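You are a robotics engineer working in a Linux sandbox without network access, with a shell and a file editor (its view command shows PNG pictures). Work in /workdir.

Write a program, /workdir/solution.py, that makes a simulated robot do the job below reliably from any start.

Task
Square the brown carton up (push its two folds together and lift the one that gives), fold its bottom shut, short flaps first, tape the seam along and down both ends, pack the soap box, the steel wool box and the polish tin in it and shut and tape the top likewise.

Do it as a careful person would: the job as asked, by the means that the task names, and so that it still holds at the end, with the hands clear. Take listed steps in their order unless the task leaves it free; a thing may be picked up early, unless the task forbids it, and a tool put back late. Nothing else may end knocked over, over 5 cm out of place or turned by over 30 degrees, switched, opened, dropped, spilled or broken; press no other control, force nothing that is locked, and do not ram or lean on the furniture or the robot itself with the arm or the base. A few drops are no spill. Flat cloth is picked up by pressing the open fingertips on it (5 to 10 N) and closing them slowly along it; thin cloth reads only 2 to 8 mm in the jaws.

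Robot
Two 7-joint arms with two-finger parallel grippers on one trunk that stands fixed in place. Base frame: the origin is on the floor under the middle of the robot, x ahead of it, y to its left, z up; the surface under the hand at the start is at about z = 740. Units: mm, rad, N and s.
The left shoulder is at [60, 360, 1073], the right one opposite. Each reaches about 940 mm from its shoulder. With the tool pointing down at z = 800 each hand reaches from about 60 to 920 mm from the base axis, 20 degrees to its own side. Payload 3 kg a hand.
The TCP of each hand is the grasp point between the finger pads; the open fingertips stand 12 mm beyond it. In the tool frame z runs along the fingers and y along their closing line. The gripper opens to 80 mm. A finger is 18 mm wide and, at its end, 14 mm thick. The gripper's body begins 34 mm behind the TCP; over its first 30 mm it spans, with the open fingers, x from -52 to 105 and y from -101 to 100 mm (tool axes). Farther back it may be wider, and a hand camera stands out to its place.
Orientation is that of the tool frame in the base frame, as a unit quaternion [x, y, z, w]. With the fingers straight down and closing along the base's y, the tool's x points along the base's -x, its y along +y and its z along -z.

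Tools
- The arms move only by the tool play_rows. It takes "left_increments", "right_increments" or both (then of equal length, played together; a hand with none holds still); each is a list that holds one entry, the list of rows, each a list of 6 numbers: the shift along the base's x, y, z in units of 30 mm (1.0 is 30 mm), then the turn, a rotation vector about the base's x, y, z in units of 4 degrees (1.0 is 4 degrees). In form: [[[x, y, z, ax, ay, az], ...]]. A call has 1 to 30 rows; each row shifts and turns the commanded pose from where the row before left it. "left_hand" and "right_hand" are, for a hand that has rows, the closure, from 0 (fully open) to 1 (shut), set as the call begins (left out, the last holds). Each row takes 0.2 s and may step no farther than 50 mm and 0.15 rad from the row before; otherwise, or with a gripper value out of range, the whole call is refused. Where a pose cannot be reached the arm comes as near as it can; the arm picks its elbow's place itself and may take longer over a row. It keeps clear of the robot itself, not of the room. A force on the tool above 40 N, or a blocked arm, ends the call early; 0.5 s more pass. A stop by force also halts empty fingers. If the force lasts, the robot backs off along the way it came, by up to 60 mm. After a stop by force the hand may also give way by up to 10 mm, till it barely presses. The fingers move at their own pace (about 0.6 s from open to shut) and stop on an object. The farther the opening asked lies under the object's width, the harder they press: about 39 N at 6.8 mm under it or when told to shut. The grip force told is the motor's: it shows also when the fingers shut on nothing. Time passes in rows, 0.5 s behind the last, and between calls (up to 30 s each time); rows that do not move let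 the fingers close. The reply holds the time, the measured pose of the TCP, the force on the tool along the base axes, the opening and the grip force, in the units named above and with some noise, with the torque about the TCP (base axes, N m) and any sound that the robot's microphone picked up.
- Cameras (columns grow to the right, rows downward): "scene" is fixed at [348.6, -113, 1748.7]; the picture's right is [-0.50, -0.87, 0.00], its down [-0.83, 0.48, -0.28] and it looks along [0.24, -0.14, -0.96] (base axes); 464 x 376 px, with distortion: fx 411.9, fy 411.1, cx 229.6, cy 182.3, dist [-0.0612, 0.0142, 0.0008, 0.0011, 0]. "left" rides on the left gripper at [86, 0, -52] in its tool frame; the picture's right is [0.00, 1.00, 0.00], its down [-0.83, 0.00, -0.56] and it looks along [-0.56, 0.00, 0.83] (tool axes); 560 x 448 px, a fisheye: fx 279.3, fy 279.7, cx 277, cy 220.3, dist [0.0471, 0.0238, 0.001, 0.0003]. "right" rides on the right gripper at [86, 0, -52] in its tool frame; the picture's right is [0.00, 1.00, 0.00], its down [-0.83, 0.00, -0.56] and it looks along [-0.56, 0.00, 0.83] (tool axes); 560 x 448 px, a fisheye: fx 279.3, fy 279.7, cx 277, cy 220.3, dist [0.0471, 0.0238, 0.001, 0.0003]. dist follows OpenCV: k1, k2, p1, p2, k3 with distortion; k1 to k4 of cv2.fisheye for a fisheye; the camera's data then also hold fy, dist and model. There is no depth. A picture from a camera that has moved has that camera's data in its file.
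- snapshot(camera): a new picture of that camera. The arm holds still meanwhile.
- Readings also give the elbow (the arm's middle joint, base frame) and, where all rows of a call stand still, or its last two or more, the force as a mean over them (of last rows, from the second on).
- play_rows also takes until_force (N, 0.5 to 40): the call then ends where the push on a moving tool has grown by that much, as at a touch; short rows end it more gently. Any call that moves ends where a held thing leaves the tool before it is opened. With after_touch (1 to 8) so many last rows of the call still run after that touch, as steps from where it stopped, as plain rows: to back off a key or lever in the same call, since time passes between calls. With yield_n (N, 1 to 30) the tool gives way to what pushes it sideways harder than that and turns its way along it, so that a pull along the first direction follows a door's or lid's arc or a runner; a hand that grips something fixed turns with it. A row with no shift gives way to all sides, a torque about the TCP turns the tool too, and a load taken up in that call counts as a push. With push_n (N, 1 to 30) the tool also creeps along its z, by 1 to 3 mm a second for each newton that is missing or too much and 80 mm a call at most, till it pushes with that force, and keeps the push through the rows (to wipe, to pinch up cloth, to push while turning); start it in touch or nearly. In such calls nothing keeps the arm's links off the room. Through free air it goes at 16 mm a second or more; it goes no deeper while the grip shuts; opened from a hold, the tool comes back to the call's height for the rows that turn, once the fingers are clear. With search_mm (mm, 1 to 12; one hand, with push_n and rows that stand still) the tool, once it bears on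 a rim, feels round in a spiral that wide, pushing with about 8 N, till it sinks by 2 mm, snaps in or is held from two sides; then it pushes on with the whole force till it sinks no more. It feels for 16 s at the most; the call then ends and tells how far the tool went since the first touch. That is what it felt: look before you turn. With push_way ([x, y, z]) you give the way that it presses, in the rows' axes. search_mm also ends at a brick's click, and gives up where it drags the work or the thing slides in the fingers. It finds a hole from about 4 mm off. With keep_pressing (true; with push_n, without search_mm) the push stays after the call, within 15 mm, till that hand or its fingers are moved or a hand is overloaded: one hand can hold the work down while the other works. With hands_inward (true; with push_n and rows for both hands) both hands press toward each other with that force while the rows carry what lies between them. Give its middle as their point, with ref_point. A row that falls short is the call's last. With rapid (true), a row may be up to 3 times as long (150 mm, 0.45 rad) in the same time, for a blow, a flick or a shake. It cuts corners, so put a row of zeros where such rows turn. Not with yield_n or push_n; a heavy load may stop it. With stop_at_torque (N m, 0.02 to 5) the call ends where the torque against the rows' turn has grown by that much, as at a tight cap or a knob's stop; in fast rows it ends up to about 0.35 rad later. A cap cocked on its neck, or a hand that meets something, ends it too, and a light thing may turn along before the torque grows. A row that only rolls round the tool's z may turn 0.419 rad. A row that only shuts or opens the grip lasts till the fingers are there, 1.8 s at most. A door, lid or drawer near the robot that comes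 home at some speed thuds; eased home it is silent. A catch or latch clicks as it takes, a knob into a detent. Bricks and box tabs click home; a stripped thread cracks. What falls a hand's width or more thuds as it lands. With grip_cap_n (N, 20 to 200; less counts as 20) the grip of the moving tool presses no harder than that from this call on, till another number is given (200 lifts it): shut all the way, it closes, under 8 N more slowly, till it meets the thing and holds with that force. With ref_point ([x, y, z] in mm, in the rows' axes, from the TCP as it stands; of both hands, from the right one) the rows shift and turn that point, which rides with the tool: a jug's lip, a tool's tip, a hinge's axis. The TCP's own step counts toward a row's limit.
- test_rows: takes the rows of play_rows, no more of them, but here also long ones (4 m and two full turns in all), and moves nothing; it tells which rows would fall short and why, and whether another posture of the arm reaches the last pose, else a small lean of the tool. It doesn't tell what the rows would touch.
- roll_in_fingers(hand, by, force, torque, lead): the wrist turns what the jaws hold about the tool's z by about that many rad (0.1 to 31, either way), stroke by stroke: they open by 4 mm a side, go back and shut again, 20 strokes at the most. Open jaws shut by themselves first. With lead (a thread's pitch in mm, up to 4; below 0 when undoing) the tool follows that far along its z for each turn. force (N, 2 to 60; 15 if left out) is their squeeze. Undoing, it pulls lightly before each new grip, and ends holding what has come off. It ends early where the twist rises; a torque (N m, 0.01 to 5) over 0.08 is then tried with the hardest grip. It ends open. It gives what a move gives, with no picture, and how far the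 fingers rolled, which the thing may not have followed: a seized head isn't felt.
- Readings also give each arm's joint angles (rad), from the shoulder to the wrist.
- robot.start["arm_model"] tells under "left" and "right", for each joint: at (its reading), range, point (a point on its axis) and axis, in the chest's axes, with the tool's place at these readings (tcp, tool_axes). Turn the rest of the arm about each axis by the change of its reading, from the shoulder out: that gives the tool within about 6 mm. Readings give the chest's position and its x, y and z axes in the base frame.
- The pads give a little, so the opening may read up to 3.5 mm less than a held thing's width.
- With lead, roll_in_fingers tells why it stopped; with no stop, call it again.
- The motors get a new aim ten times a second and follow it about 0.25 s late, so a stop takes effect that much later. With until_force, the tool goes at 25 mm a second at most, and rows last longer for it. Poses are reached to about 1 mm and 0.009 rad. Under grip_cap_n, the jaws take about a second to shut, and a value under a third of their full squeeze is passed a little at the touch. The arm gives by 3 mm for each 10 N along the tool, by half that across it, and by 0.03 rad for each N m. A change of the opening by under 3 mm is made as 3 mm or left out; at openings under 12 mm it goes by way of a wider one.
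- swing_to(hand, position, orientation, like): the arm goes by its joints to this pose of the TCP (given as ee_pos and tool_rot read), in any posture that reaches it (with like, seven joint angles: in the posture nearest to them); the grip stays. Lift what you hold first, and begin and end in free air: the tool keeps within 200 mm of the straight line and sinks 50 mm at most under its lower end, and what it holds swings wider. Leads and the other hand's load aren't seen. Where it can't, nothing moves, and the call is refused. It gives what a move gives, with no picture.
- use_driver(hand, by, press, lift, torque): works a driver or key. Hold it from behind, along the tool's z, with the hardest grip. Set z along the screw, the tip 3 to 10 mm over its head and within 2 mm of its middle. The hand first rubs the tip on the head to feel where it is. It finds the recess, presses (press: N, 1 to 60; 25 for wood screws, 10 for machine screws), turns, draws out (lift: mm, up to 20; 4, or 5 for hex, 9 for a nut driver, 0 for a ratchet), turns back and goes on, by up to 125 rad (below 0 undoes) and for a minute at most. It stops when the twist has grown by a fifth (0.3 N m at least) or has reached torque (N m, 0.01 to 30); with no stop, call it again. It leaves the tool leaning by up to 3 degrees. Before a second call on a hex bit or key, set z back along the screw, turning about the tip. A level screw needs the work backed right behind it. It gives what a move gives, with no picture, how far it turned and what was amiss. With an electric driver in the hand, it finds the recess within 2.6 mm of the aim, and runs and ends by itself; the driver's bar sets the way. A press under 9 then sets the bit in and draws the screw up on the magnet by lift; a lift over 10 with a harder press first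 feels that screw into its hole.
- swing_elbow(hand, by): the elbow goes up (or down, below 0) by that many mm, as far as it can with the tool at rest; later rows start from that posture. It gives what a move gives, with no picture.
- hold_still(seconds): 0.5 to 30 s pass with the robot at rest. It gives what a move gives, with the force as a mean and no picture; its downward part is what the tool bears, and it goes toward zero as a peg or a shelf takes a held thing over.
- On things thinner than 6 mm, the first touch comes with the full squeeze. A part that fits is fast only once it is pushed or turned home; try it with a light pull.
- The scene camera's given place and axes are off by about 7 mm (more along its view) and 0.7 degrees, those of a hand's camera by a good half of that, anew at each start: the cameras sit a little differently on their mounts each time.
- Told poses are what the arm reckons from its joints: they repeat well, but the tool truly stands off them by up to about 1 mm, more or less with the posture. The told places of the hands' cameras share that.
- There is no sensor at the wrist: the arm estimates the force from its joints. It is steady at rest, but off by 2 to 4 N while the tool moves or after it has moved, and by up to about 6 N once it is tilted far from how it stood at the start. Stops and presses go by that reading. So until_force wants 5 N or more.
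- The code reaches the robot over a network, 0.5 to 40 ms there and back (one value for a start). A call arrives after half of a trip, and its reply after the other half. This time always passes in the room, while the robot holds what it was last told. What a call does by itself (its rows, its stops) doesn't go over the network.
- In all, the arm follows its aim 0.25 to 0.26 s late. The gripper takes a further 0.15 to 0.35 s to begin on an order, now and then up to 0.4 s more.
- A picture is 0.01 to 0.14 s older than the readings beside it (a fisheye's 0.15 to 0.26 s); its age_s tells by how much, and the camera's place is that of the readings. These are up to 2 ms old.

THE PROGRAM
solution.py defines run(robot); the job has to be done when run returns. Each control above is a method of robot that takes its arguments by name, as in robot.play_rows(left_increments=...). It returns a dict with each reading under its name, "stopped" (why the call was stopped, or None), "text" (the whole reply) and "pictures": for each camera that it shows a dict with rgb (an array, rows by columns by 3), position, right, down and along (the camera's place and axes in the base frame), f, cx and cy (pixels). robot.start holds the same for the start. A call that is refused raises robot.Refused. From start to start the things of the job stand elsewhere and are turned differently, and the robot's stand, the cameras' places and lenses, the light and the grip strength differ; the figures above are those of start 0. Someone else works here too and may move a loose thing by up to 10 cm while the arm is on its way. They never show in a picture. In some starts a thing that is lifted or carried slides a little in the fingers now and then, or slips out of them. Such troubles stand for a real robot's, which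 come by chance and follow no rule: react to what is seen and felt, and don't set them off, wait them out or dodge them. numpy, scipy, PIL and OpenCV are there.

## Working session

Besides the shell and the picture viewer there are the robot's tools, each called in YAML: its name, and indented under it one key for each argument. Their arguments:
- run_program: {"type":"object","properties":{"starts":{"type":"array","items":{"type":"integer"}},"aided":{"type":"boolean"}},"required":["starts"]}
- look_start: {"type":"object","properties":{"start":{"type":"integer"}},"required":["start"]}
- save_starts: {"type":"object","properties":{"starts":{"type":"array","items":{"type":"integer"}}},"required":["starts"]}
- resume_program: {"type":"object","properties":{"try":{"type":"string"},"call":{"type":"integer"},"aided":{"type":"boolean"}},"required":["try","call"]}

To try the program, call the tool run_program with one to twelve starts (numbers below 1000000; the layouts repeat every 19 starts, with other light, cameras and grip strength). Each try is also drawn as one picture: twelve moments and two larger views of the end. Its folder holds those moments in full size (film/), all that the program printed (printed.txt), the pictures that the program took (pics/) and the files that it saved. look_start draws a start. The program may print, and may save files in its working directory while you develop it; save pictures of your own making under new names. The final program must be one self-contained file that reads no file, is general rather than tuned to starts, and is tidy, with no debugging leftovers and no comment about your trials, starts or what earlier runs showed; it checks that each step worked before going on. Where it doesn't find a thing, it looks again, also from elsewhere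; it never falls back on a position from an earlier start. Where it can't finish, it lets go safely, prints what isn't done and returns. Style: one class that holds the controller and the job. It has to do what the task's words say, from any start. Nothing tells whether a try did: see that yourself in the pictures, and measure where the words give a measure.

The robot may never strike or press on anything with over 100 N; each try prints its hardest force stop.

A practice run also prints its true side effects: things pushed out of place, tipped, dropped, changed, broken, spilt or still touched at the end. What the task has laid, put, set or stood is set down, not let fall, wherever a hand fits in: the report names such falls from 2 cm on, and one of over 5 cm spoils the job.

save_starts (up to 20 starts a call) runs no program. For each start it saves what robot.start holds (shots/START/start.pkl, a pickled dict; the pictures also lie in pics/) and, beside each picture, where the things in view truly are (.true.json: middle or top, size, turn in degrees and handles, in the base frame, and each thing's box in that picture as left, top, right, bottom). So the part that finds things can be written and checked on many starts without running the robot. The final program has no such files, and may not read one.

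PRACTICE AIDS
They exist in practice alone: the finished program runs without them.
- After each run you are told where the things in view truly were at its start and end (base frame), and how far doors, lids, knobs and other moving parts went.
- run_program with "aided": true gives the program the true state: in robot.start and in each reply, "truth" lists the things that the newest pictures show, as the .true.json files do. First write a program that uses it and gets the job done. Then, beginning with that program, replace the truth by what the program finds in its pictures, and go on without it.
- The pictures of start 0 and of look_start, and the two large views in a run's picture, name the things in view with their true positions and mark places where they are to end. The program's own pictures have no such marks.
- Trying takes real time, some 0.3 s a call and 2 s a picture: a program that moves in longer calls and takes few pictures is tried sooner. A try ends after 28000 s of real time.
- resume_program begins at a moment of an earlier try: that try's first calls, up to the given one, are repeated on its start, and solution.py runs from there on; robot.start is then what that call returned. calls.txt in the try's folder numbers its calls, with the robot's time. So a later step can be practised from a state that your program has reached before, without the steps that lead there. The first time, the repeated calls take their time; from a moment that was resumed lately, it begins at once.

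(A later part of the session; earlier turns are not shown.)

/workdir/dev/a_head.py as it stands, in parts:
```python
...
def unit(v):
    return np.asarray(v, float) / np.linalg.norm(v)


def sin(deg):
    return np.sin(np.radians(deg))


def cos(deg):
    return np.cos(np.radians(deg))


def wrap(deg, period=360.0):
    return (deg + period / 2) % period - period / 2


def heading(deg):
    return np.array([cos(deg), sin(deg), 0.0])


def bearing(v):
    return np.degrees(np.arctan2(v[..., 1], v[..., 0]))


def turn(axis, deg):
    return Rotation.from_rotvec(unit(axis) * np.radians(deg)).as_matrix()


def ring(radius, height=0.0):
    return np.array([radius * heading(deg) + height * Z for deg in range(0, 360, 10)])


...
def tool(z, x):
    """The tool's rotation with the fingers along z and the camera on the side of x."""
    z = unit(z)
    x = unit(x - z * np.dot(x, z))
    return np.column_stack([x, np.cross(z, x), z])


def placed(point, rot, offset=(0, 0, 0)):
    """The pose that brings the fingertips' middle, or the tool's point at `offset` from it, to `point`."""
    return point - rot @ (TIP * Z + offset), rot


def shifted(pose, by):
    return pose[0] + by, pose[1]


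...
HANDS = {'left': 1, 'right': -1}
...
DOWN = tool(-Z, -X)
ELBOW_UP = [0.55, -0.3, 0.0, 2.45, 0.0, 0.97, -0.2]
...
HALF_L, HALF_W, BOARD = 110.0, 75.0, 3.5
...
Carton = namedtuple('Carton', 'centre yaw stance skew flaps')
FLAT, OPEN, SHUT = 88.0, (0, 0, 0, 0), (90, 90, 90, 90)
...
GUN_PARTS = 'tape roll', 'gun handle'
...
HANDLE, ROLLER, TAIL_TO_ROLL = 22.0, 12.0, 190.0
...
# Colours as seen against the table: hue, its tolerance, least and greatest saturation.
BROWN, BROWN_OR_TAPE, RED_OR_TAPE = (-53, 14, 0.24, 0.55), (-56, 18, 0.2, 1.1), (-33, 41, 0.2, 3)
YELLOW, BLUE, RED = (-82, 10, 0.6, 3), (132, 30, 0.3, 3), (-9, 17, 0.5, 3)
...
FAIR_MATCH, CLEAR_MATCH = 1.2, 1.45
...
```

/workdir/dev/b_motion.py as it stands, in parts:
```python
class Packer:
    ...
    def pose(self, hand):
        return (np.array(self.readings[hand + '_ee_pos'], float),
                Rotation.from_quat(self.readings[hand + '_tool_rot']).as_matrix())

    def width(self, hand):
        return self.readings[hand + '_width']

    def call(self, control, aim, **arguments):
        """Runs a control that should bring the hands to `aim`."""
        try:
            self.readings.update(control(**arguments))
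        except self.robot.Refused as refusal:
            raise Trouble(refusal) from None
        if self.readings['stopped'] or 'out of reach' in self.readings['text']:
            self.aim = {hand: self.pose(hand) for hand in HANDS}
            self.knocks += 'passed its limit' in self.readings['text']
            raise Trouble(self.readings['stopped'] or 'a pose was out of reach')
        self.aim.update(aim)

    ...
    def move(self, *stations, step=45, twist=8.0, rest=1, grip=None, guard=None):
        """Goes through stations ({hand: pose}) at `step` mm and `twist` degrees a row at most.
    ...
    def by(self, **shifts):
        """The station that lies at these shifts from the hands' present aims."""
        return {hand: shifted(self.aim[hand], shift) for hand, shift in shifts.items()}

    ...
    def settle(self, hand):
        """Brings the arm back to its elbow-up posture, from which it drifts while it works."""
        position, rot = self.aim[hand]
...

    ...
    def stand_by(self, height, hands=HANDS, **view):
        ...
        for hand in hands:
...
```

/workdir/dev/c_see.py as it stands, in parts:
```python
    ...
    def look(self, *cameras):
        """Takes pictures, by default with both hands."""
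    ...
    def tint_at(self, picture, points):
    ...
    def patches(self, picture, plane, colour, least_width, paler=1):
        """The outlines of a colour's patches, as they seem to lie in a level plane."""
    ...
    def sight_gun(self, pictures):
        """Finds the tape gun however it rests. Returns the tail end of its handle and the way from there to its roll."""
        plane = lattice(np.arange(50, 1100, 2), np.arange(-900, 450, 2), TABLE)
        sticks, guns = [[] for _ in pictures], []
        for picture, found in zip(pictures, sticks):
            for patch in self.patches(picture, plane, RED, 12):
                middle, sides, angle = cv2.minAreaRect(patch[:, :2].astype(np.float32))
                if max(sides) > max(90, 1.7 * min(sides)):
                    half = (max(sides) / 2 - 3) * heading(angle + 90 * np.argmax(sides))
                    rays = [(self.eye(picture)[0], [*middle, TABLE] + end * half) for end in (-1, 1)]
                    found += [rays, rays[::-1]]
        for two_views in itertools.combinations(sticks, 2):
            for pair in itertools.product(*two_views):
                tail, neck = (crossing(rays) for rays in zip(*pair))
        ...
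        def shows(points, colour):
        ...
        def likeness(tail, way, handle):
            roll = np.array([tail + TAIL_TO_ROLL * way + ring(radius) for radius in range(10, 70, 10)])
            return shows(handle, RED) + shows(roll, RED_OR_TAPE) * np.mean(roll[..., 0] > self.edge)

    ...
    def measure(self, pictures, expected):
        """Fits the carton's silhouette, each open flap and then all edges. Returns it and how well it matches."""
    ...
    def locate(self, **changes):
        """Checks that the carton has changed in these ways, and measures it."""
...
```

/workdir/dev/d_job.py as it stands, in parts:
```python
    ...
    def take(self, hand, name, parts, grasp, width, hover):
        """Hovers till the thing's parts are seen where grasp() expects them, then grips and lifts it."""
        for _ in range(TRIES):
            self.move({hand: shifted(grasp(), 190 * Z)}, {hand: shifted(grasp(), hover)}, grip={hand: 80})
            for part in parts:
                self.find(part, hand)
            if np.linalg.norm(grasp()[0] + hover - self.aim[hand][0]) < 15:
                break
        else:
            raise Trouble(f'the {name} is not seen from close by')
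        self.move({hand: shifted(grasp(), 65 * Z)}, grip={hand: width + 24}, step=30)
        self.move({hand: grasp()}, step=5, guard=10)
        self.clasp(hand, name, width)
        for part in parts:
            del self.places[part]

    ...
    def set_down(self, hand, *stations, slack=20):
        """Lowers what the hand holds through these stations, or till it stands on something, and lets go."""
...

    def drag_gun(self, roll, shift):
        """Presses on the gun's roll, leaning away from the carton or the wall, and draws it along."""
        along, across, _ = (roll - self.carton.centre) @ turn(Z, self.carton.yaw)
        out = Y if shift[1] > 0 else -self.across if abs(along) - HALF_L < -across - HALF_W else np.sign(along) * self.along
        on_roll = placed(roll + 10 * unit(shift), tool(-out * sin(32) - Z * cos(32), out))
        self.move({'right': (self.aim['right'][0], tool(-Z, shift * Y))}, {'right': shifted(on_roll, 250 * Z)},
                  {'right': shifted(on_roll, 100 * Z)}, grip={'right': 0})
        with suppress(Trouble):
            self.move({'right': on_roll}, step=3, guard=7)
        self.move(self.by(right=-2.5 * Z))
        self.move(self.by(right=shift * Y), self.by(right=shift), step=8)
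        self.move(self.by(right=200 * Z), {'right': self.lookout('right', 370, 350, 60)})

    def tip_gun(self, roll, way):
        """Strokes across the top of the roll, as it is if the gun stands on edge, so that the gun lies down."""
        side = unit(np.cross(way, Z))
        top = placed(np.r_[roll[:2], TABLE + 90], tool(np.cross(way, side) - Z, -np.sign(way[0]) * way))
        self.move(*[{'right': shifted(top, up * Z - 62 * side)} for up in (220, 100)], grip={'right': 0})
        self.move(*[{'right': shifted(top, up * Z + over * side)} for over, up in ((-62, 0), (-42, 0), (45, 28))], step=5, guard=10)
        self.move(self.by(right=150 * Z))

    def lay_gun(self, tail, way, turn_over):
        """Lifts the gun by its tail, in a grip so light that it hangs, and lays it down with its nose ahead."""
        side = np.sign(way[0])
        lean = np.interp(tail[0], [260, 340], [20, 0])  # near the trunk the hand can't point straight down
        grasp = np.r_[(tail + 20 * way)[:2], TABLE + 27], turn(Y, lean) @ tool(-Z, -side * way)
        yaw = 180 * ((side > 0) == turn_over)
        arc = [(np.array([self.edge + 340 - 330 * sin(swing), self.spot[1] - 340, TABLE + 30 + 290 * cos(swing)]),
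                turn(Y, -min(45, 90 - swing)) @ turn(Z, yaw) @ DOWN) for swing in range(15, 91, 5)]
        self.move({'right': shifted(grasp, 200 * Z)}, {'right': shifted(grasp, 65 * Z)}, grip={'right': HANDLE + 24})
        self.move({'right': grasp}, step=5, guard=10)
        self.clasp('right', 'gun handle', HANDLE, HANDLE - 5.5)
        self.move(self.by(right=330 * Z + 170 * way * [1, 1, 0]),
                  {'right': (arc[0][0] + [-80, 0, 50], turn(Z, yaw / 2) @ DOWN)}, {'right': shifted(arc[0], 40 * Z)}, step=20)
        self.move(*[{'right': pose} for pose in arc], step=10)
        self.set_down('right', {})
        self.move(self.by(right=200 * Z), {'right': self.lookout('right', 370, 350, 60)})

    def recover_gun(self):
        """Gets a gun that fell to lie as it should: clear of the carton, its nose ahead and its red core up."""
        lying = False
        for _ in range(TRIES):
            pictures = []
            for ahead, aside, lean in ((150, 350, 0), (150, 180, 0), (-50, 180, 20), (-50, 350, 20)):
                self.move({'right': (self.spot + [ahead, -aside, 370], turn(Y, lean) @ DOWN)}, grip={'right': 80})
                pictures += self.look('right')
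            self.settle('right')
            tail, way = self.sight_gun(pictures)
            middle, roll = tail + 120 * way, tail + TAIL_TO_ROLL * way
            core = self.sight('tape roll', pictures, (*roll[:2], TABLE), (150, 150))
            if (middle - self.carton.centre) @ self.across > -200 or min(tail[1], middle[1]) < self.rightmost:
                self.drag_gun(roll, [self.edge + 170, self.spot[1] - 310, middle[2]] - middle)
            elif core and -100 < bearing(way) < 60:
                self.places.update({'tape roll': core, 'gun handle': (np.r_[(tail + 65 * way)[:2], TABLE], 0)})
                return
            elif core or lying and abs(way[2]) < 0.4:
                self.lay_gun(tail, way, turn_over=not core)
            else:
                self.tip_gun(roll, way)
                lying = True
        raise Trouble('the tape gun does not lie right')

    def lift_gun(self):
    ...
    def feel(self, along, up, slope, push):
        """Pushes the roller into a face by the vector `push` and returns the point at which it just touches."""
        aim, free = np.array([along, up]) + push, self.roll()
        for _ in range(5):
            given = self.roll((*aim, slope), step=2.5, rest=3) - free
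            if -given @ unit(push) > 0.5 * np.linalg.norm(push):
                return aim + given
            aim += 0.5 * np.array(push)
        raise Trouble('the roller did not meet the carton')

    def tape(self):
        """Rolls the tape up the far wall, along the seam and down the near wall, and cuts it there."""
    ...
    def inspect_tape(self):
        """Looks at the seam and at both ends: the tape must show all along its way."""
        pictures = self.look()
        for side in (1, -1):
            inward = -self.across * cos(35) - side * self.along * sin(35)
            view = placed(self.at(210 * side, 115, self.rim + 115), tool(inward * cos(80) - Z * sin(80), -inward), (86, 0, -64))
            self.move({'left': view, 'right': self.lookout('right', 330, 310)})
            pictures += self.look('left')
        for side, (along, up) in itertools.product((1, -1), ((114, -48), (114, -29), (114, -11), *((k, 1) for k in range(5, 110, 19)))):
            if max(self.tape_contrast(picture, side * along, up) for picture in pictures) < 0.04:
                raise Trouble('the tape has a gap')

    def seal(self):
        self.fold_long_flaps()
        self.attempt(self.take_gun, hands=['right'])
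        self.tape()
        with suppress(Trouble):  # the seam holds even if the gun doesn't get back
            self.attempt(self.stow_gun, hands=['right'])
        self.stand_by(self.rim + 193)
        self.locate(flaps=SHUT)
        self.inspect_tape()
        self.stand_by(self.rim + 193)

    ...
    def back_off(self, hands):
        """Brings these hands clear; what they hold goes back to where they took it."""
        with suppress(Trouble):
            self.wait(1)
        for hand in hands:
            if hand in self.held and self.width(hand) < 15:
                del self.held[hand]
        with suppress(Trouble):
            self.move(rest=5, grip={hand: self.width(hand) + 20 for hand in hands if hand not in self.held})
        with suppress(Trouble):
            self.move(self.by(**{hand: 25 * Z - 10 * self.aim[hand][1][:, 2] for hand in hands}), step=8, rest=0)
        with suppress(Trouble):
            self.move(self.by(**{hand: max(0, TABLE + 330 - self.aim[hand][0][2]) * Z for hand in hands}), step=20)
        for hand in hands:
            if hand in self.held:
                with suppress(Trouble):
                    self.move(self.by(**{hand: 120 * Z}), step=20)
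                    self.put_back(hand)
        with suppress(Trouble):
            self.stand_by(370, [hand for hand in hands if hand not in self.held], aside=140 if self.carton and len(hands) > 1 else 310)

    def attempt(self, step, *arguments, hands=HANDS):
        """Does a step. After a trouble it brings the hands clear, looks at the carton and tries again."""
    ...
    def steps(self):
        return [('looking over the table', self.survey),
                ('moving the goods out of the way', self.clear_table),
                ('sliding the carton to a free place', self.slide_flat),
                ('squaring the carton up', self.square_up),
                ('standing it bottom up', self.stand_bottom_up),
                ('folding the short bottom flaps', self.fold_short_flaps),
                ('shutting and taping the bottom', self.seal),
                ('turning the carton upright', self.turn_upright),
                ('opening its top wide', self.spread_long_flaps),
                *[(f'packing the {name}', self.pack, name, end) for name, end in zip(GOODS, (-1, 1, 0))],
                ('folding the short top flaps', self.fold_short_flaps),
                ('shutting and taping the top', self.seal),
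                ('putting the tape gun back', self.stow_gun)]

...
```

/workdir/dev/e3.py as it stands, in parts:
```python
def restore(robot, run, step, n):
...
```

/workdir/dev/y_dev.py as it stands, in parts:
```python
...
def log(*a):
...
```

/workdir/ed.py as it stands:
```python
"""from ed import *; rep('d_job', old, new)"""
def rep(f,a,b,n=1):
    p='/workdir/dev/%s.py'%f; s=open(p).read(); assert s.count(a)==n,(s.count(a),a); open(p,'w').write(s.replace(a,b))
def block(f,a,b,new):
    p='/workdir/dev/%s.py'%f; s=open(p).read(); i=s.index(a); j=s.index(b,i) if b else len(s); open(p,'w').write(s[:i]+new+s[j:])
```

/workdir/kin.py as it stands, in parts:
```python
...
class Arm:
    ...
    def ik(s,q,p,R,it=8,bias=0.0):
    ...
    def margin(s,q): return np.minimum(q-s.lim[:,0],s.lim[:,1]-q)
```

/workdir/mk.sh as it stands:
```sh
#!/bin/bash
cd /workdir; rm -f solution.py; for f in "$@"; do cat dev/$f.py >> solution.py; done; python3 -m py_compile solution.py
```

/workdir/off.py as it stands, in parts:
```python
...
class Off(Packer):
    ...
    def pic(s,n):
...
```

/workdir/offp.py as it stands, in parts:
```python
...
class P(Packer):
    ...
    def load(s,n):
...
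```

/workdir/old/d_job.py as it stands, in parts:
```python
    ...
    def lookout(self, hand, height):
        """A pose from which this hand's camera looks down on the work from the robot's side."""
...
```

```bash
cd /workdir && python3 - <<'E'
from off import *
import time
def ts(T):
    f, b = (np.array(T[n]['centre'], float) for n in ('brown carton', 'brown carton back wall')); return (f+b)/2,T['brown carton']['yaw']
for run,step,ns in (('065_start65',6,(175,177,179,181)),('057_start50',6,(148,150,152,154)),('057_start50',6,(172,174,176,178))):
    p=Off(run,step); pics=[p.pic(n) for n in ns]; c,y=ts(p.T)
    for sub in (pics[2:],pics[1:]):
        t=time.time(); k,m=p.measure(sub,p.carton._replace(flaps=SHUT)); print(run,len(sub),'m%.2f'%m,'err',(k.centre-c)[:2],'%.1f'%wrap(k.yaw-y,180),'old',(p.carton.centre-c)[:2],'%.1fs'%(time.time()-t))
# feel statistics
for r in sorted(glob.glob('runs/0[56]*/rec.pkl')):
    rec=pickle.load(open(r,'rb')); L=open(r[:-7]+'log.txt').read().split('\n'); R={n:o for n,_,_,_,o in rec}; o=[]
    for i,l in enumerate(L):
        if 'felt' in l:
            j=i-1
            while '@' not in L[j]: j-=1
            n=int(L[j].split('@')[1].split()[0])
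            if R[n]['right_ee_pos'][0]>560 and R[n]['right_force'][0]>3:
                o.append('g%.0f '%R[n]['right_gripper_force']+' '.join('%.1f/%.0f'%(R[k]['right_width'],R[k]['right_force'][0]) for k in range(n-3,n+2)))
    if o: print(r[5:-8],' | '.join(o))
E
```

```text
065_start65 2 m1.60 err [0.7 0.3] 0.1 old [ 16.3 -37. ] 0.5s
065_start65 3 m1.62 err [1.1 0.6] -0.0 old [ 16.3 -37. ] 0.5s
057_start50 2 m1.32 err [-1.2 -0.3] -0.1 old [-1.2  1. ] 1.0s
057_start50 3 m1.51 err [-1.2 -0.6] -0.3 old [-1.2  1. ] 0.2s
057_start50 2 m1.33 err [-0.7  0.7] -0.2 old [-1.2  1. ] 1.1s
057_start50 3 m1.51 err [-0.1  0.1] -0.9 old [-1.2  1. ] 0.2s
057_start41 g41 22.0/1 22.0/0 22.0/0 22.0/6 22.0/6 | g42 22.0/-0 22.0/1 22.0/1 22.0/5 22.0/5
057_start47 g44 21.9/-3 21.9/-2 21.9/-2 21.9/4 21.9/3 | g44 21.9/-3 21.9/-2 21.9/-2 21.9/4 21.9/4
057_start48 g34 21.9/-1 21.9/-1 21.9/-1 21.9/3 22.0/5
057_start50 g38 21.8/-1 21.8/-1 21.8/-1 21.8/6 21.8/5 | g38 21.8/-2 21.8/-1 21.8/-1 21.8/5 21.8/6
057_start55 g45 22.0/1 22.0/1 22.0/1 22.0/6 22.0/7 | g45 22.0/0 22.0/1 22.0/1 22.0/4 22.0/5
057_start56 g32 21.8/1 21.8/2 21.8/2 21.8/6 22.1/7 | g32 21.8/1 21.8/2 21.8/2 21.8/4 22.1/6
065_start57 g38 21.8/-1 21.8/-4 21.8/-4 21.8/4 21.8/4
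065_start65 g20 21.9/0 21.9/2 21.9/2 21.9/5 22.1/3
```

```bash
cd /workdir && python3 - <<'E'
from ed import *
rep('b_motion',"""        if self.readings['stopped'] or 'out of reach' in self.readings['text']:
            self.aim = {hand: self.pose(hand) for hand in HANDS}
            self.knocks += 'passed its limit' in self.readings['text']
""","""        if self.readings['stopped'] or 'out of reach' in self.readings['text']:
            self.aim = {hand: self.pose(hand) for hand in HANDS}
            self.knocks += any(words in self.readings['text'] for words in ('passed its limit', 'blocked'))
""")
rep('c_see',"""        for picture, found in zip(pictures, sticks):
            for patch in self.patches(picture, plane, RED, 12):""","""        for (picture, found), paler in itertools.product(zip(pictures, sticks), (1, 1.6)):
            for patch in self.patches(picture, plane, RED, 12, paler):""")
rep('d_job',"""            if -given @ unit(push) > 0.5 * np.linalg.norm(push):
""","""            if -given @ unit(push) > 0.5 * np.linalg.norm(push) or self.width('right') > HANDLE + 0.8:  # the arm or the grip gives
""")
rep('d_job',"((114, -48), (114, -29), (114, -11),","((114, -34), (114, -22), (114, -10),")
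rep('d_job',"""        self.tape()
        with suppress""","""        try:
            self.tape()
        except Trouble:
            self.back_off(['right'])  # the left hand still holds the carton against the tape's pull
            raise
        with suppress""")
rep('d_job',"""                ('turning the carton upright', self.turn_upright),""","""                ('putting the tape gun down', self.stow_gun),
                ('turning the carton upright', self.turn_upright),""")
E
python3 - <<'E'
from off import *
import time
p=Off('065_start65',6); pics=[p.pic(n) for n in (175,177,179,181)]; t=time.time(); print(p.sight_gun(pics),p.T['red tape gun'],time.time()-t)
from offp import P
for run,ns,edge,k in (('064_start57',(420,422,424,426),310,Carton(np.array([499,14,740.]),19,'upright',0,SHUT)),('064_start65',(275,277,279,281),410,Carton(np.array([545,14,740.]),15,'bottom up',0,SHUT)),
   ('064_start59',(469,471,473,475),410,Carton(np.array([530,10,740.]),15,'upright',0,SHUT)),('064_start59',(485,487,489,491),410,Carton(np.array([530,10,740.]),15,'upright',0,SHUT)),('064_start66',(219,221,223,225),310,Carton(np.array([512,10,740.]),15,'bottom up',0,SHUT))):
    p=P(run); p.edge=edge; p.carton=k; pics=[p.pic(n) for n in ns]; a,w=p.sight_gun(pics); print(run,a,w*100,a+190*w, p.measure(pics[1:],k))
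E
./pv.py 064_start59 4 0.6 471 473 489 514; cp v/a.png v/b.png; ./pv.py 064_start66 4 0.6 221 223 245 247;  python3 -c "
import cv2,numpy as np; cv2.imwrite('v/a.png',np.vstack([cv2.imread('v/b.png'),cv2.imread('v/a.png')]))"
```

```text
(array([ 333.9, -153.6,  750.6]), array([0.9, 0.3, 0.1])) {'name': 'red tape gun', 'centre': [492.0, -117.0, 767.0], 'size': [307.0, 125.0, 58.0], 'yaw': 20.0, 'tilt': 174, 'foot_top_z': [721.0, 812.0], 'handles': [[398.0, -132.0, 758.0]]} 0.2608647346496582
064_start57 [708.    0.9 793.8] [  5.7  99.  -13. ] [718.9 188.9 769. ] (Carton(centre=array([490.1,  16.3, 740. ]), yaw=np.float64(18.5645791636601), stance='upright', skew=np.float64(-1.3981410163984003), flaps=(np.float64(89.99932050162556), np.float64(89.99965563622402), np.float64(90.00138611888588), np.float64(90.00149250061185))), np.float64(1.5436840447617648))
064_start65 [ 568.3 -491.9  768.3] [93.6 35.1  0.4] [ 746.2 -425.2  769. ] (Carton(centre=array([546.5,  13.6, 740. ]), yaw=np.float64(15.105077993276126), stance='bottom up', skew=np.float64(1.8222990470747806), flaps=(np.float64(89.99944701256487), np.float64(89.99920755619239), np.float64(89.99299728267984), np.float64(89.9866637247438))), np.float64(1.4141155740242848))
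064_start59 [ 422.1 -663.1  769.7] [95.1 30.5  5. ] [ 602.8 -605.2  779.3] (Carton(centre=array([525.9,   4.6, 740. ]), yaw=np.float64(15.48635804146339), stance='upright', skew=np.float64(0.02632556172327094), flaps=(np.float64(89.99918811866715), np.float64(89.99916907420203), np.float64(90.00069930682122), np.float64(89.99755631250493))), np.float64(1.606276588463364))
064_start59 [ 500.1 -344.4  738.1] [88.5 35.3 30.5] [ 668.2 -277.2  796. ] (Carton(centre=array([525.1,   4.8, 740. ]), yaw=np.float64(15.827336460130724), stance='upright', skew=np.float64(0.7609861644450837), flaps=(np.float64(89.99919015653238), np.float64(89.99935770374421), np.float64(90.00083216458395), np.float64(89.99761152839255))), np.float64(1.6287970133241791))
064_start66 [ 451.4 -690.3  786.6] [85.1 52.  -6.9] [ 613.2 -591.5  773.5] (Carton(centre=array([515. ,  -2.9, 740. ]), yaw=np.float64(15.404202020111398), stance='bottom up', skew=np.float64(1.0622150071573104), flaps=(np.float64(89.9992179905712), np.float64(89.99900929027017), np.float64(90.00389719976799), np.float64(89.99742571248836))), np.float64(1.5605264425099215))
```

View /workdir/v/a.png

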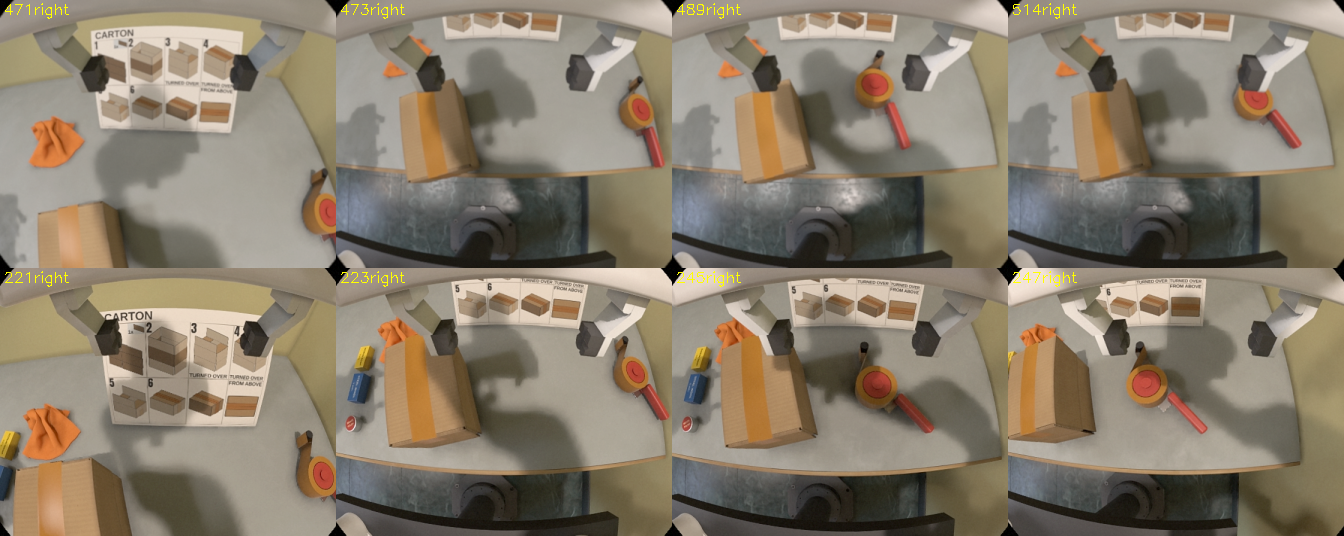

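```bash
cd /workdir && python3 - <<'E'
from offp import *
import kin
for run,n,pts in (('064_start57',422,{'cloth':(730,190,750),'roll':(665,-20,770)}),('064_start59',471,{'cloth':(863,230,760)}),('064_start66',221,{'cloth':(763,230,760)})):
    p=P(run); q=p.pic(n)
    for k,c in pts.items():
        t=p.tint_at(q,np.array([c+ring(r) for r in range(5,40,5)])).reshape(-1,3); s=np.hypot(t[:,0],t[:,1]); t=t[s>.2]
        print(run,k,np.percentile(bearing(t),[5,25,50,75,95]),np.percentile(s[s>.2],[5,50,95]).round(2).tolist())
p=P('064_start66'); q=p.pic(251); t=q['tint'][250:330,230:330].reshape(-1,3); s=np.hypot(t[:,0],t[:,1]); print(np.histogram(bearing(t[s>.5]),range(-75,15,5)))
A=kin.Arm('right')
def best(p,R,yaw):
    q=np.array(ELBOW_UP)
    for t in np.linspace(0,1,12):
        R0=turn(Z,yaw*t)@DOWN; q=A.ik(q,np.array([500,-300,1100])*(1-t)+(p+250*Z)*t,R0)[0]
    o=[]
    for up in (250,150,50,0):
        q,e=A.ik(q,p+up*Z,R,it=30); o.append((e,A.margin(q).min(),A.margin(q).argmin()+1))
    return 'e%.0f m%.2f j%d'%(max(x[0] for x in o),*min(x[1:] for x in o))
out=heading(15)
for lean in (0,10,20):
    for x in (680,740,800,850):
        print(lean,x,[best(np.array([x,y,809.]),tool(-out*sin(lean)-Z*cos(lean),out),195) for y in (-100,0,100)])
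print('down')
for x in (680,740,800,850): print(x,[best(np.array([x,y,809.]),DOWN,0) for y in (-100,0,100)])
E
```

```text
064_start57 cloth [-48.3 -46.8 -46.1 -45.3 -44.4] [0.88, 1.04, 1.37]
064_start57 roll [-61.2 -60.4 -56.8 -41.6  -3.3] [0.24, 0.78, 0.97]
064_start59 cloth [-49.4 -46.8 -46.3 -45.7 -44.6] [0.87, 0.99, 1.21]
064_start66 cloth [-48.8 -46.9 -46.1 -45.5 -44.6] [0.86, 1.02, 1.33]
(array([   0,   17, 1277,  655,  286,   50,   35,   27,   29,   38,   36,   48,  337, 1734,  111,    2,    0]), array([-75, -70, -65, -60, -55, -50, -45, -40, -35, -30, -25, -20, -15, -10,  -5,   0,   5,  10]))
0 680 ['e0 m0.61 j7', 'e0 m0.78 j7', 'e0 m0.66 j2']
0 740 ['e0 m0.61 j7', 'e0 m0.67 j2', 'e40 m0.29 j4']
0 800 ['e333 m0.00 j2', 'e41 m0.37 j2', 'e88 m0.36 j2']
0 850 ['e60 m0.01 j4', 'e85 m0.31 j2', 'e130 m0.37 j2']
10 680 ['e0 m0.59 j7', 'e0 m0.76 j7', 'e39 m0.02 j4']
10 740 ['e0 m0.60 j7', 'e39 m0.23 j4', 'e79 m0.29 j4']
10 800 ['e44 m0.44 j2', 'e80 m0.39 j2', 'e127 m0.38 j2']
10 850 ['e100 m0.01 j4', 'e126 m0.32 j4', 'e171 m0.38 j2']
20 680 ['e0 m0.59 j7', 'e15 m0.41 j4', 'e80 m0.52 j2']
20 740 ['e27 m0.34 j4', 'e80 m0.55 j2', 'e120 m0.29 j4']
20 800 ['e84 m0.43 j2', 'e121 m0.40 j2', 'e168 m0.39 j2']
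20 850 ['e139 m0.01 j4', 'e167 m0.32 j4', 'e212 m0.39 j2']
down
680 ['e0 m1.00 j2', 'e0 m0.87 j2', 'e0 m0.66 j2']
740 ['e0 m0.84 j2', 'e0 m0.68 j2', 'e39 m0.36 j2']
800 ['e5 m0.50 j4', 'e41 m0.37 j2', 'e100 m0.00 j4']
850 ['e60 m0.01 j4', 'e85 m0.31 j2', 'e130 m0.37 j2']
```

```bash
cd /workdir && python3 - <<'E'
from ed import *
rep('a_head',"BROWN, BROWN_OR_TAPE, RED_OR_TAPE = (-53, 14, 0.24, 0.55), (-56, 18, 0.2, 1.1), (-33, 41, 0.2, 3)","BROWN, BROWN_OR_TAPE, TAPE = (-53, 14, 0.24, 0.55), (-56, 18, 0.2, 1.1), (-62, 11, 0.2, 3)")
rep('c_see',"shows(roll, RED_OR_TAPE) * np.mean","(shows(roll, RED) + shows(roll, TAPE)) * np.mean")
block('d_job',"    def drag_gun(","    def tip_gun(",'''    def drag_gun(self, roll, shift):
        """Presses on the gun's roll, with the hand turned away from the wall or the carton, and draws it along."""
        along, across, _ = (roll - self.carton.centre) @ turn(Z, self.carton.yaw)
        if shift[1] > 0:
            rot = turn(X, -25) @ DOWN
        elif abs(along) - HALF_L < -across - HALF_W:
            rot = tool(self.across * sin(32) - Z * cos(32), -self.across)
        else:
            rot = tool(-Z, along * self.along)
        on_roll = placed(roll + 10 * unit(shift), rot)
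        self.move({'right': self.lookout('right', 370, 310, 60, 100)}, {'right': shifted(on_roll, 210 * Z)},
                  {'right': shifted(on_roll, 100 * Z)}, grip={'right': 0})
        with suppress(Trouble):
            self.move({'right': on_roll}, step=3, guard=7)
        self.move(self.by(right=-2.5 * Z))
        self.move(self.by(right=shift * Y), self.by(right=shift), step=8)

''')
rep('d_job',"""step=5, guard=10)
        self.move(self.by(right=150 * Z))
""","""step=5, guard=10)
""")
rep('d_job',"""        self.set_down('right', {})
        self.move(self.by(right=200 * Z), {'right': self.lookout('right', 370, 350, 60)})
""","""        self.set_down('right', {})
""")
rep('d_job',"""                pictures += self.look('right')
            self.settle('right')
            tail, way""","""                self.settle('right')
                pictures += self.look('right')
            carton, match = self.measure(pictures[1:], self.carton._replace(flaps=SHUT))
            if match > FAIR_MATCH:  # the gun may have pushed it
                self.carton = carton._replace(flaps=self.carton.flaps)
            tail, way""")
rep('d_job',"""                lying = True
        raise""","""                lying = True
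            self.move(self.by(right=200 * Z), {'right': self.lookout('right', 370, 350, 60, 150)})
        raise""")
rep('d_job',"""for hand in hands}), step=8, rest=0)
        with suppress(Trouble):
""","""for hand in hands}), step=8, rest=0)
        for hand in hands:
            with suppress(Trouble):
                self.call(self.robot.swing_elbow, {}, hand=hand, by=200)
        with suppress(Trouble):
""")
E
sed -n '/def drag_gun/,/def lift_gun/p' dev/d_job.py; cat ed.py; ls *.py
```

```text
    def drag_gun(self, roll, shift):
        """Presses on the gun's roll, with the hand turned away from the wall or the carton, and draws it along."""
        along, across, _ = (roll - self.carton.centre) @ turn(Z, self.carton.yaw)
        if shift[1] > 0:
            rot = turn(X, -25) @ DOWN
        elif abs(along) - HALF_L < -across - HALF_W:
            rot = tool(self.across * sin(32) - Z * cos(32), -self.across)
        else:
            rot = tool(-Z, along * self.along)
        on_roll = placed(roll + 10 * unit(shift), rot)
        self.move({'right': self.lookout('right', 370, 310, 60, 100)}, {'right': shifted(on_roll, 210 * Z)},
                  {'right': shifted(on_roll, 100 * Z)}, grip={'right': 0})
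        with suppress(Trouble):
            self.move({'right': on_roll}, step=3, guard=7)
        self.move(self.by(right=-2.5 * Z))
        self.move(self.by(right=shift * Y), self.by(right=shift), step=8)

    def tip_gun(self, roll, way):
        """Strokes across the top of the roll, as it is if the gun stands on edge, so that the gun lies down."""
        side = unit(np.cross(way, Z))
        top = placed(np.r_[roll[:2], TABLE + 90], tool(np.cross(way, side) - Z, -np.sign(way[0]) * way))
        self.move(*[{'right': shifted(top, up * Z - 62 * side)} for up in (220, 100)], grip={'right': 0})
        self.move(*[{'right': shifted(top, up * Z + over * side)} for over, up in ((-62, 0), (-42, 0), (45, 28))], step=5, guard=10)

    def lay_gun(self, tail, way, turn_over):
        """Lifts the gun by its tail, in a grip so light that it hangs, and lays it down with its nose ahead."""
        side = np.sign(way[0])
        lean = np.interp(tail[0], [260, 340], [20, 0])  # near the trunk the hand can't point straight down
        grasp = np.r_[(tail + 20 * way)[:2], TABLE + 27], turn(Y, lean) @ tool(-Z, -side * way)
        yaw = 180 * ((side > 0) == turn_over)
        arc = [(np.array([self.edge + 340 - 330 * sin(swing), self.spot[1] - 340, TABLE + 30 + 290 * cos(swing)]),
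                turn(Y, -min(45, 90 - swing)) @ turn(Z, yaw) @ DOWN) for swing in range(15, 91, 5)]
        self.move({'right': shifted(grasp, 200 * Z)}, {'right': shifted(grasp, 65 * Z)}, grip={'right': HANDLE + 24})
        self.move({'right': grasp}, step=5, guard=10)
        self.clasp('right', 'gun handle', HANDLE, HANDLE - 5.5)
        self.move(self.by(right=330 * Z + 170 * way * [1, 1, 0]),
                  {'right': (arc[0][0] + [-80, 0, 50], turn(Z, yaw / 2) @ DOWN)}, {'right': shifted(arc[0], 40 * Z)}, step=20)
        self.move(*[{'right': pose} for pose in arc], step=10)
        self.set_down('right', {})

    def recover_gun(self):
        """Gets a gun that fell to lie as it should: clear of the carton, its nose ahead and its red core up."""
        lying = False
        for _ in range(TRIES):
            pictures = []
            for ahead, aside, lean in ((150, 350, 0), (150, 180, 0), (-50, 180, 20), (-50, 350, 20)):
                self.move({'right': (self.spot + [ahead, -aside, 370], turn(Y, lean) @ DOWN)}, grip={'right': 80})
                self.settle('right')
                pictures += self.look('right')
            carton, match = self.measure(pictures[1:], self.carton._replace(flaps=SHUT))
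            if match > FAIR_MATCH:  # the gun may have pushed it
                self.carton = carton._replace(flaps=self.carton.flaps)
            tail, way = self.sight_gun(pictures)
            middle, roll = tail + 120 * way, tail + TAIL_TO_ROLL * way
            core = self.sight('tape roll', pictures, (*roll[:2], TABLE), (150, 150))
            if (middle - self.carton.centre) @ self.across > -200 or min(tail[1], middle[1]) < self.rightmost:
                self.drag_gun(roll, [self.edge + 170, self.spot[1] - 310, middle[2]] - middle)
            elif core and -100 < bearing(way) < 60:
                self.places.update({'tape roll': core, 'gun handle': (np.r_[(tail + 65 * way)[:2], TABLE], 0)})
                return
            elif core or lying and abs(way[2]) < 0.4:
                self.lay_gun(tail, way, turn_over=not core)
            else:
                self.tip_gun(roll, way)
                lying = True
            self.move(self.by(right=200 * Z), {'right': self.lookout('right', 370, 350, 60, 150)})
        raise Trouble('the tape gun does not lie right')

    def lift_gun(self):
"""from ed import *; rep('d_job', old, new)"""
def rep(f,a,b,n=1):
    p='/workdir/dev/%s.py'%f; s=open(p).read(); assert s.count(a)==n,(s.count(a),a); open(p,'w').write(s.replace(a,b))
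def block(f,a,b,new):
    p='/workdir/dev/%s.py'%f; s=open(p).read(); i=s.index(a); j=s.index(b,i) if b else len(s); open(p,'w').write(s[:i]+new+s[j:])
cam.py
cs.py
ed.py
ev.py
g.py
gf.py
gl.py
gw.py
ikcmp.py
kin.py
lay.py
legs.py
ll.py
ls.py
m1.py
m2.py
mock.py
off.py
offp.py
pc.py
pk.py
pq.py
pt.py
pv.py
pw.py
rol.py
sc2.py
scan.py
sd.py
sf.py
sl.py
solution.py
sv.py
t.py
t1.py
t10.py
t11.py
t12.py
t13.py
t14.py
t15.py
t2.py
t3.py
t4.py
t5.py
t6.py
t7.py
t8.py
t9.py
tab.py
tg.py
tl.py
tr.py
```

```bash
cd /workdir && sed -n '358,376p' runs/064_start57/calls.txt | awk '{printf "%s:%s%s ", $1,$2,substr($4,1,2)}'; echo; grep -n "== step" runs/065_start57/log.txt | tail -4; sed -n '170,215p' runs/064_start66/calls.txt | awk '{printf "%s:%s%s ", $1,$2,substr($4,1,2)}'; grep -n -m3 TROUBLE -B2 runs/057_start48/log.txt | cut -c1-100
```

```text
358:735.7pl 359:736.9pl 360:738.6pl 361:739.7pl 362:742.4pl 363:744.5pl 364:746.0pl 365:748.0pl 366:749.3pl 367:750.6pl 368:753.6pl 369:754.3sw 370:756.4pl 371:756.5sn 372:758.8pl 373:758.8sn 374:760.8pl 375:760.8sn 376:763.1pl 
302:== step 12 fold_short_flaps [] after call 302 t=592
313:== step 13 seal [] after call 313 t=623
390:== step 14 stow_gun [] after call 382 t=778
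391:== step 99 DONE t=778
170:333.8pl 171:334.9pl 172:337.4pl 173:343.9pl 174:345.5pl 175:347.0pl 176:348.9pl 177:350.4pl 178:352.5pl 179:354.6pl 180:355.9sw 181:357.8pl 182:357.8sn 183:359.5pl 184:359.5sn 185:361.2pl 186:361.2sn 187:362.7pl 188:362.7sn 189:363.9sw 190:369.7pl 191:375.9pl 192:376.8pl 193:383.3pl 194:387.4pl 195:392.7pl 196:394.2pl 197:396.3pl 198:397.8pl 199:398.7pl 200:401.3pl 201:403.0pl 202:403.0sn 203:404.7pl 204:404.7sn 205:406.4pl 206:406.4sn 207:408.1pl 208:408.1sn 209:411.3sw 210:413.8pl 211:413.8sn 212:413.8sn 213:415.4pl 214:418.9pl 215:421.0pl 171-seal @167 L F[0,1,-1] w80 R F[0,0,2] w0 | [489,85,866] y-165 t90 B90,90,90,90 T?,0,0,0 W89
172-   note: stopped in row 5 (right hand): the held thing left the tool; the commanded pose is now 
173:TROUBLE stopped in row 5 (right hand): the held thing left the tool; the commanded pose is now t
--
186-seal @184 L F[1,0,0] w80 R F[-1,-2,1] w80 | [489,85,866] y-165 t90 B90,90,90,90 T0,0,?,0 W89
187-   note: stopped in row 10 (right hand): the force on the tool passed its limit at 40 N (the rea
188:TROUBLE stopped in row 10 (right hand): the force on the tool passed its limit at 40 N (the read
--
346-seal @347 L F[2,0,6] w80 R F[0,3,1] w80 | [477,83,792] y15 t90 B90,90,89,89 T88,88,89,89 W89
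347-   note: stopped in row 14 (right hand): the force on the tool passed its limit at 40 N (the rea
348:TROUBLE stopped in row 14 (right hand): the force on the tool passed its limit at 40 N (the read
```

```bash
cd /workdir && cat > dev/e4.py <<'E'


def run(robot):
    start = int(os.getcwd().split('start')[-1].split('_')[0])
    run, step, call = {57: ('065_start57', 14, 363), 65: ('065_start65', 6, 166), 48: ('057_start48', 6, 167)}[start]
    p, tap = restore(robot, run, step, call)
    later = pickle.load(open('/workdir/runs/%s/states.pkl' % run, 'rb'))[7][1]
    p.gun_home = later['gun_home']
    if start == 48: p.rightmost = p.places['gun handle'][0][1] - 25
    for part in GUN_PARTS: p.places.pop(part, None)
    try:
        p.back_off(['right']); p.attempt(p.stow_gun, hands=['right']); p.stand_by(p.rim + 193); p.locate(flaps=SHUT); p.inspect_tape(); log('DONE')
    except Exception as e: log('FAILED', traceback.format_exc()[-300:])
    pickle.dump(tap.rec, open('rec.pkl', 'wb'))
E
./mk.sh $(cat parts) y_dev e3 e4
cat > chk <<'E'
#!/bin/bash
# chk RUNPREFIX : troubles etc.
cd /workdir; for d in runs/$1*; do echo "# $d"; grep -E "TROUBLE|FAILED|DONE|leant|blocked|REFUSED|reach|  gun |fallen" $d/log.txt | cut -c1-${2:-130} | uniq | head -${3:-20}; done
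E
chmod +x chk
```

```text
(no output)
```

resume_program:
  try: "065_start65"
  call: 166
  aided: true

```text
start 65: the program ran to its end; ended at 524 s after 103 calls; force stops 0; side effects: none; picture: runs/068_start65/film.png
truly, at the start (base frame, mm): brown carton middle [634.0, -38.0, 742.0], turned -107.0 degrees; soap box middle [743.0, 172.0, 757.0], turned 71.0 degrees; brown carton inside top [592.0, -24.0, 818.0], turned -107.0 degrees; steel wool box middle [650.0, 286.0, 760.0], turned 14.0 degrees; polish tin middle [490.0, 176.0, 756.0], turned 151.0 degrees; brown carton back bottom flap middle [505.0, -154.0, 751.0], turned to 0.0 degrees (shut 90.0, open 0.0); brown carton back wall middle [589.0, -181.0, 751.0], turned to 178.0 degrees (shut 90.0, open 0.0); brown carton right bottom flap middle [498.0, -189.0, 744.0], turned to -0.0 degrees (shut 90.0, open 0.0); brown carton back top flap middle [674.0, -207.0, 751.0], turned to 0.0 degrees (shut 90.0, open 0.0); brown carton left bottom flap middle [564.0, 21.0, 748.0], turned to 0.0 degrees (shut 90.0, open 0.0); brown carton front bottom flap middle [550.0, -11.0, 742.0], turned to 0.0 degrees (shut 90.0, open 0.0); brown carton left wall middle [645.0, -4.0, 748.0], turned to 2.0 degrees (shut 90.0, open 0.0); brown carton front top flap middle [719.0, -64.0, 742.0], turned to 0.0 degrees (shut 90.0, open 0.0); brown carton left top flap middle [726.0, -29.0, 748.0], turned to 0.0 degrees (shut 90.0, open 0.0); red tape gun middle [674.0, -386.0, 769.0], turned 10.0 degrees
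truly, at the end (base frame, mm): brown carton middle [504.0, 121.0, 866.0], turned -161.0 degrees; soap box middle [626.0, 426.0, 757.0], turned -179.0 degrees; brown carton inside top [529.0, 49.0, 911.0], turned -161.0 degrees; steel wool box middle [506.0, 546.0, 760.0], turned 1.0 degrees; polish tin middle [500.0, 426.0, 756.0], turned -170.0 degrees; brown carton right bottom flap middle [459.0, 24.0, 913.0], turned to 90.0 degrees (shut 90.0, open 0.0); brown carton right wall middle [423.0, 12.0, 866.0], turned to 89.1 degrees (shut 90.0, open 0.0); brown carton front bottom flap middle [517.0, 85.0, 917.0], turned to 90.3 degrees (shut 90.0, open 0.0); brown carton back bottom flap middle [540.0, 11.0, 917.0], turned to 90.2 degrees (shut 90.0, open 0.0); brown carton right top flap middle [423.0, 12.0, 782.0], turned to -0.0 degrees (shut 90.0, open 0.0); brown carton back wall middle [552.0, -25.0, 866.0], turned to 90.9 degrees (shut 90.0, open 0.0); brown carton left bottom flap middle [598.0, 73.0, 913.0], turned to 90.0 degrees (shut 90.0, open 0.0); brown carton front top flap middle [505.0, 120.0, 778.0], turned to 1.5 degrees (shut 90.0, open 0.0); brown carton back top flap middle [552.0, -25.0, 778.0], turned to -0.2 degrees (shut 90.0, open 0.0); brown carton left wall middle [634.0, 84.0, 866.0], turned to 89.1 degrees (shut 90.0, open 0.0); red tape gun middle [672.0, -384.0, 769.0], turned 11.0 degrees
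truly, parts that move: brown carton back bottom flap turns from 90 (shut) to 0 (open) degrees: 0 at the start, 0 to 90.3 on the way, 90.2 at the end; brown carton back wall turns from 90 (shut) to 0 (open) degrees: 178 at the start, 45 to 178 on the way, 90.9 at the end; brown carton right bottom flap turns from 90 (shut) to 0 (open) degrees: -0 at the start, -0 to 144.8 on the way, 90 at the end; brown carton back top flap turns from 90 (shut) to 0 (open) degrees: 0 at the start, -0.3 to 1.5 on the way, -0.2 at the end; brown carton left bottom flap turns from 90 (shut) to 0 (open) degrees: 0 at the start, 0 to 142 on the way, 90 at the end; brown carton front bottom flap turns from 90 (shut) to 0 (open) degrees: 0 at the start, -2 to 90.3 on the way, 90.3 at the end; brown carton left wall turns from 90 (shut) to 0 (open) degrees: 2 at the start, 2 to 135 on the way, 89.1 at the end; brown carton front top flap turns from 90 (shut) to 0 (open) degrees: 0 at the start, -0.2 to 1.5 on the way, 1.5 at the end
```

resume_program:
  try: "057_start48"
  call: 167
  aided: true

```text
start 48: the program ran to its end; ended at 443 s after 64 calls; force stops 0; side effects: none; picture: runs/069_start48/film.png
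truly, at the start (base frame, mm): brown carton middle [489.0, -182.0, 742.0], turned -96.0 degrees; soap box middle [697.0, 60.0, 757.0], turned -21.0 degrees; brown carton inside top [444.0, -178.0, 818.0], turned -96.0 degrees; steel wool box middle [422.0, 26.0, 760.0], turned 142.0 degrees; polish tin middle [509.0, 201.0, 756.0], turned -99.0 degrees; brown carton back top flap middle [562.0, -341.0, 751.0], turned to 0.0 degrees (shut 90.0, open 0.0); brown carton back wall middle [473.0, -332.0, 751.0], turned to 178.0 degrees (shut 90.0, open 0.0); brown carton back bottom flap middle [385.0, -323.0, 751.0], turned to 0.0 degrees (shut 90.0, open 0.0); red tape gun middle [574.0, -536.0, 769.0], turned 10.0 degrees; orange cloth middle [763.0, 230.0, 766.0], its own corners [[837.0, 193.0, 743.0], [753.0, 278.0, 743.0], [665.0, 285.0, 743.0], [762.0, 106.0, 743.0]], 28% lying open; brown carton front top flap middle [577.0, -191.0, 742.0], turned to 0.0 degrees (shut 90.0, open 0.0); brown carton left top flap middle [577.0, -156.0, 748.0], turned to 0.0 degrees (shut 90.0, open 0.0); brown carton left wall middle [492.0, -148.0, 748.0], turned to 2.0 degrees (shut 90.0, open 0.0); brown carton front bottom flap middle [400.0, -173.0, 742.0], turned to 0.0 degrees (shut 90.0, open 0.0); brown carton left bottom flap middle [408.0, -139.0, 748.0], turned to 0.0 degrees (shut 90.0, open 0.0); carton leaflet middle [888.0, -168.0, 873.0], turned -95.0 degrees
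truly, at the end (base frame, mm): brown carton middle [489.0, 85.0, 866.0], turned -165.0 degrees; soap box middle [697.0, 362.0, 757.0], turned 0.0 degrees; brown carton inside top [509.0, 11.0, 911.0], turned -165.0 degrees; steel wool box middle [444.0, 353.0, 760.0], turned -178.0 degrees; polish tin middle [564.0, 355.0, 756.0], turned -60.0 degrees; brown carton right bottom flap middle [438.0, -9.0, 913.0], turned to 90.0 degrees (shut 90.0, open 0.0); brown carton right wall middle [401.0, -19.0, 866.0], turned to 89.8 degrees (shut 90.0, open 0.0); brown carton front bottom flap middle [499.0, 48.0, 917.0], turned to 90.3 degrees (shut 90.0, open 0.0); brown carton back bottom flap middle [519.0, -26.0, 917.0], turned to 90.2 degrees (shut 90.0, open 0.0); brown carton right top flap middle [401.0, -19.0, 782.0], turned to 0.0 degrees (shut 90.0, open 0.0); brown carton back wall middle [529.0, -63.0, 866.0], turned to 90.2 degrees (shut 90.0, open 0.0); brown carton left bottom flap middle [580.0, 31.0, 913.0], turned to 90.0 degrees (shut 90.0, open 0.0); brown carton front top flap middle [489.0, 85.0, 778.0], turned to 0.7 degrees (shut 90.0, open 0.0); brown carton back top flap middle [529.0, -63.0, 778.0], turned to 0.5 degrees (shut 90.0, open 0.0); red tape gun middle [572.0, -535.0, 769.0], turned 12.0 degrees
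truly, parts that move: brown carton back top flap turns from 90 (shut) to 0 (open) degrees: 0 at the start, -0.3 to 1.4 on the way, 0.5 at the end; brown carton back wall turns from 90 (shut) to 0 (open) degrees: 178 at the start, 45 to 178 on the way, 90.2 at the end; brown carton back bottom flap turns from 90 (shut) to 0 (open) degrees: 0 at the start, 0 to 90.3 on the way, 90.2 at the end; brown carton front top flap turns from 90 (shut) to 0 (open) degrees: 0 at the start, -0.2 to 1.3 on the way, 0.7 at the end; brown carton left top flap turns from 90 (shut) to 0 (open) degrees: 0 at the start, 0 to 0 on the way, 0 at the end; brown carton left wall turns from 90 (shut) to 0 (open) degrees: 2 at the start, 2 to 135 on the way, 89.8 at the end; brown carton front bottom flap turns from 90 (shut) to 0 (open) degrees: 0 at the start, -2 to 90.3 on the way, 90.3 at the end; brown carton left bottom flap turns from 90 (shut) to 0 (open) degrees: 0 at the start, 0 to 144.1 on the way, 90 at the end
```

resume_program:
  try: "064_start57"
  call: 363
  aided: true

```text
start 57: the program ran to its end; ended at 948 s after 111 calls; force stops 1, the hardest at 40 N; side effects: none; picture: runs/070_start57/film.png
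truly, at the start (base frame, mm): brown carton middle [503.0, -245.0, 742.0], turned -79.0 degrees; soap box middle [667.0, -18.0, 757.0], turned 109.0 degrees; brown carton inside top [459.0, -254.0, 818.0], turned -79.0 degrees; steel wool box middle [487.0, -31.0, 760.0], turned 38.0 degrees; polish tin middle [499.0, 118.0, 756.0], turned -109.0 degrees; brown carton back bottom flap middle [443.0, -409.0, 751.0], turned to 0.0 degrees (shut 90.0, open 0.0); brown carton back wall middle [531.0, -393.0, 751.0], turned to 178.0 degrees (shut 90.0, open 0.0); brown carton front bottom flap middle [415.0, -262.0, 742.0], turned to 0.0 degrees (shut 90.0, open 0.0); brown carton left bottom flap middle [413.0, -227.0, 748.0], turned to 0.0 degrees (shut 90.0, open 0.0); brown carton left wall middle [496.0, -211.0, 748.0], turned to 2.0 degrees (shut 90.0, open 0.0); brown carton back top flap middle [618.0, -376.0, 751.0], turned to 0.0 degrees (shut 90.0, open 0.0); brown carton front top flap middle [590.0, -229.0, 742.0], turned to 0.0 degrees (shut 90.0, open 0.0); brown carton left top flap middle [580.0, -195.0, 748.0], turned to 0.0 degrees (shut 90.0, open 0.0); orange cloth middle [763.0, 180.0, 766.0], its own corners [[837.0, 143.0, 743.0], [753.0, 228.0, 743.0], [665.0, 235.0, 743.0], [762.0, 56.0, 743.0]], 28% lying open; red tape gun middle [574.0, -586.0, 769.0], turned 10.0 degrees
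truly, at the end (base frame, mm): brown carton middle [474.0, 87.0, 792.0], turned 19.0 degrees; brown carton left top flap middle [430.0, -9.0, 839.0], turned to 90.0 degrees (shut 90.0, open 0.0); brown carton left wall middle [394.0, -22.0, 792.0], turned to 89.3 degrees (shut 90.0, open 0.0); brown carton front top flap middle [486.0, 51.0, 843.0], turned to 90.3 degrees (shut 90.0, open 0.0); brown carton back top flap middle [514.0, -21.0, 843.0], turned to 90.2 degrees (shut 90.0, open 0.0); brown carton back wall middle [526.0, -57.0, 792.0], turned to 90.7 degrees (shut 90.0, open 0.0); brown carton right top flap middle [570.0, 39.0, 839.0], turned to 90.0 degrees (shut 90.0, open 0.0); brown carton right wall middle [606.0, 52.0, 792.0], turned to 89.3 degrees (shut 90.0, open 0.0); red tape gun middle [572.0, -584.0, 769.0], turned 11.0 degrees
truly, parts that move: brown carton back bottom flap turns from 90 (shut) to 0 (open) degrees: 0 at the start, 0 to 90.3 on the way, 90 at the end; brown carton back wall turns from 90 (shut) to 0 (open) degrees: 178 at the start, 45 to 178 on the way, 90.7 at the end; brown carton front bottom flap turns from 90 (shut) to 0 (open) degrees: 0 at the start, -2 to 90.3 on the way, 90 at the end; brown carton left bottom flap turns from 90 (shut) to 0 (open) degrees: 0 at the start, 0 to 141.5 on the way, 89.7 at the end; brown carton left wall turns from 90 (shut) to 0 (open) degrees: 2 at the start, 2 to 135 on the way, 89.3 at the end; brown carton back top flap turns from 90 (shut) to 0 (open) degrees: 0 at the start, -73.4 to 90.3 on the way, 90.2 at the end; brown carton front top flap turns from 90 (shut) to 0 (open) degrees: 0 at the start, -73.5 to 90.3 on the way, 90.3 at the end; brown carton left top flap turns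 from 90 (shut) to 0 (open) degrees: 0 at the start, -5.6 to 131.8 on the way, 90 at the end
```

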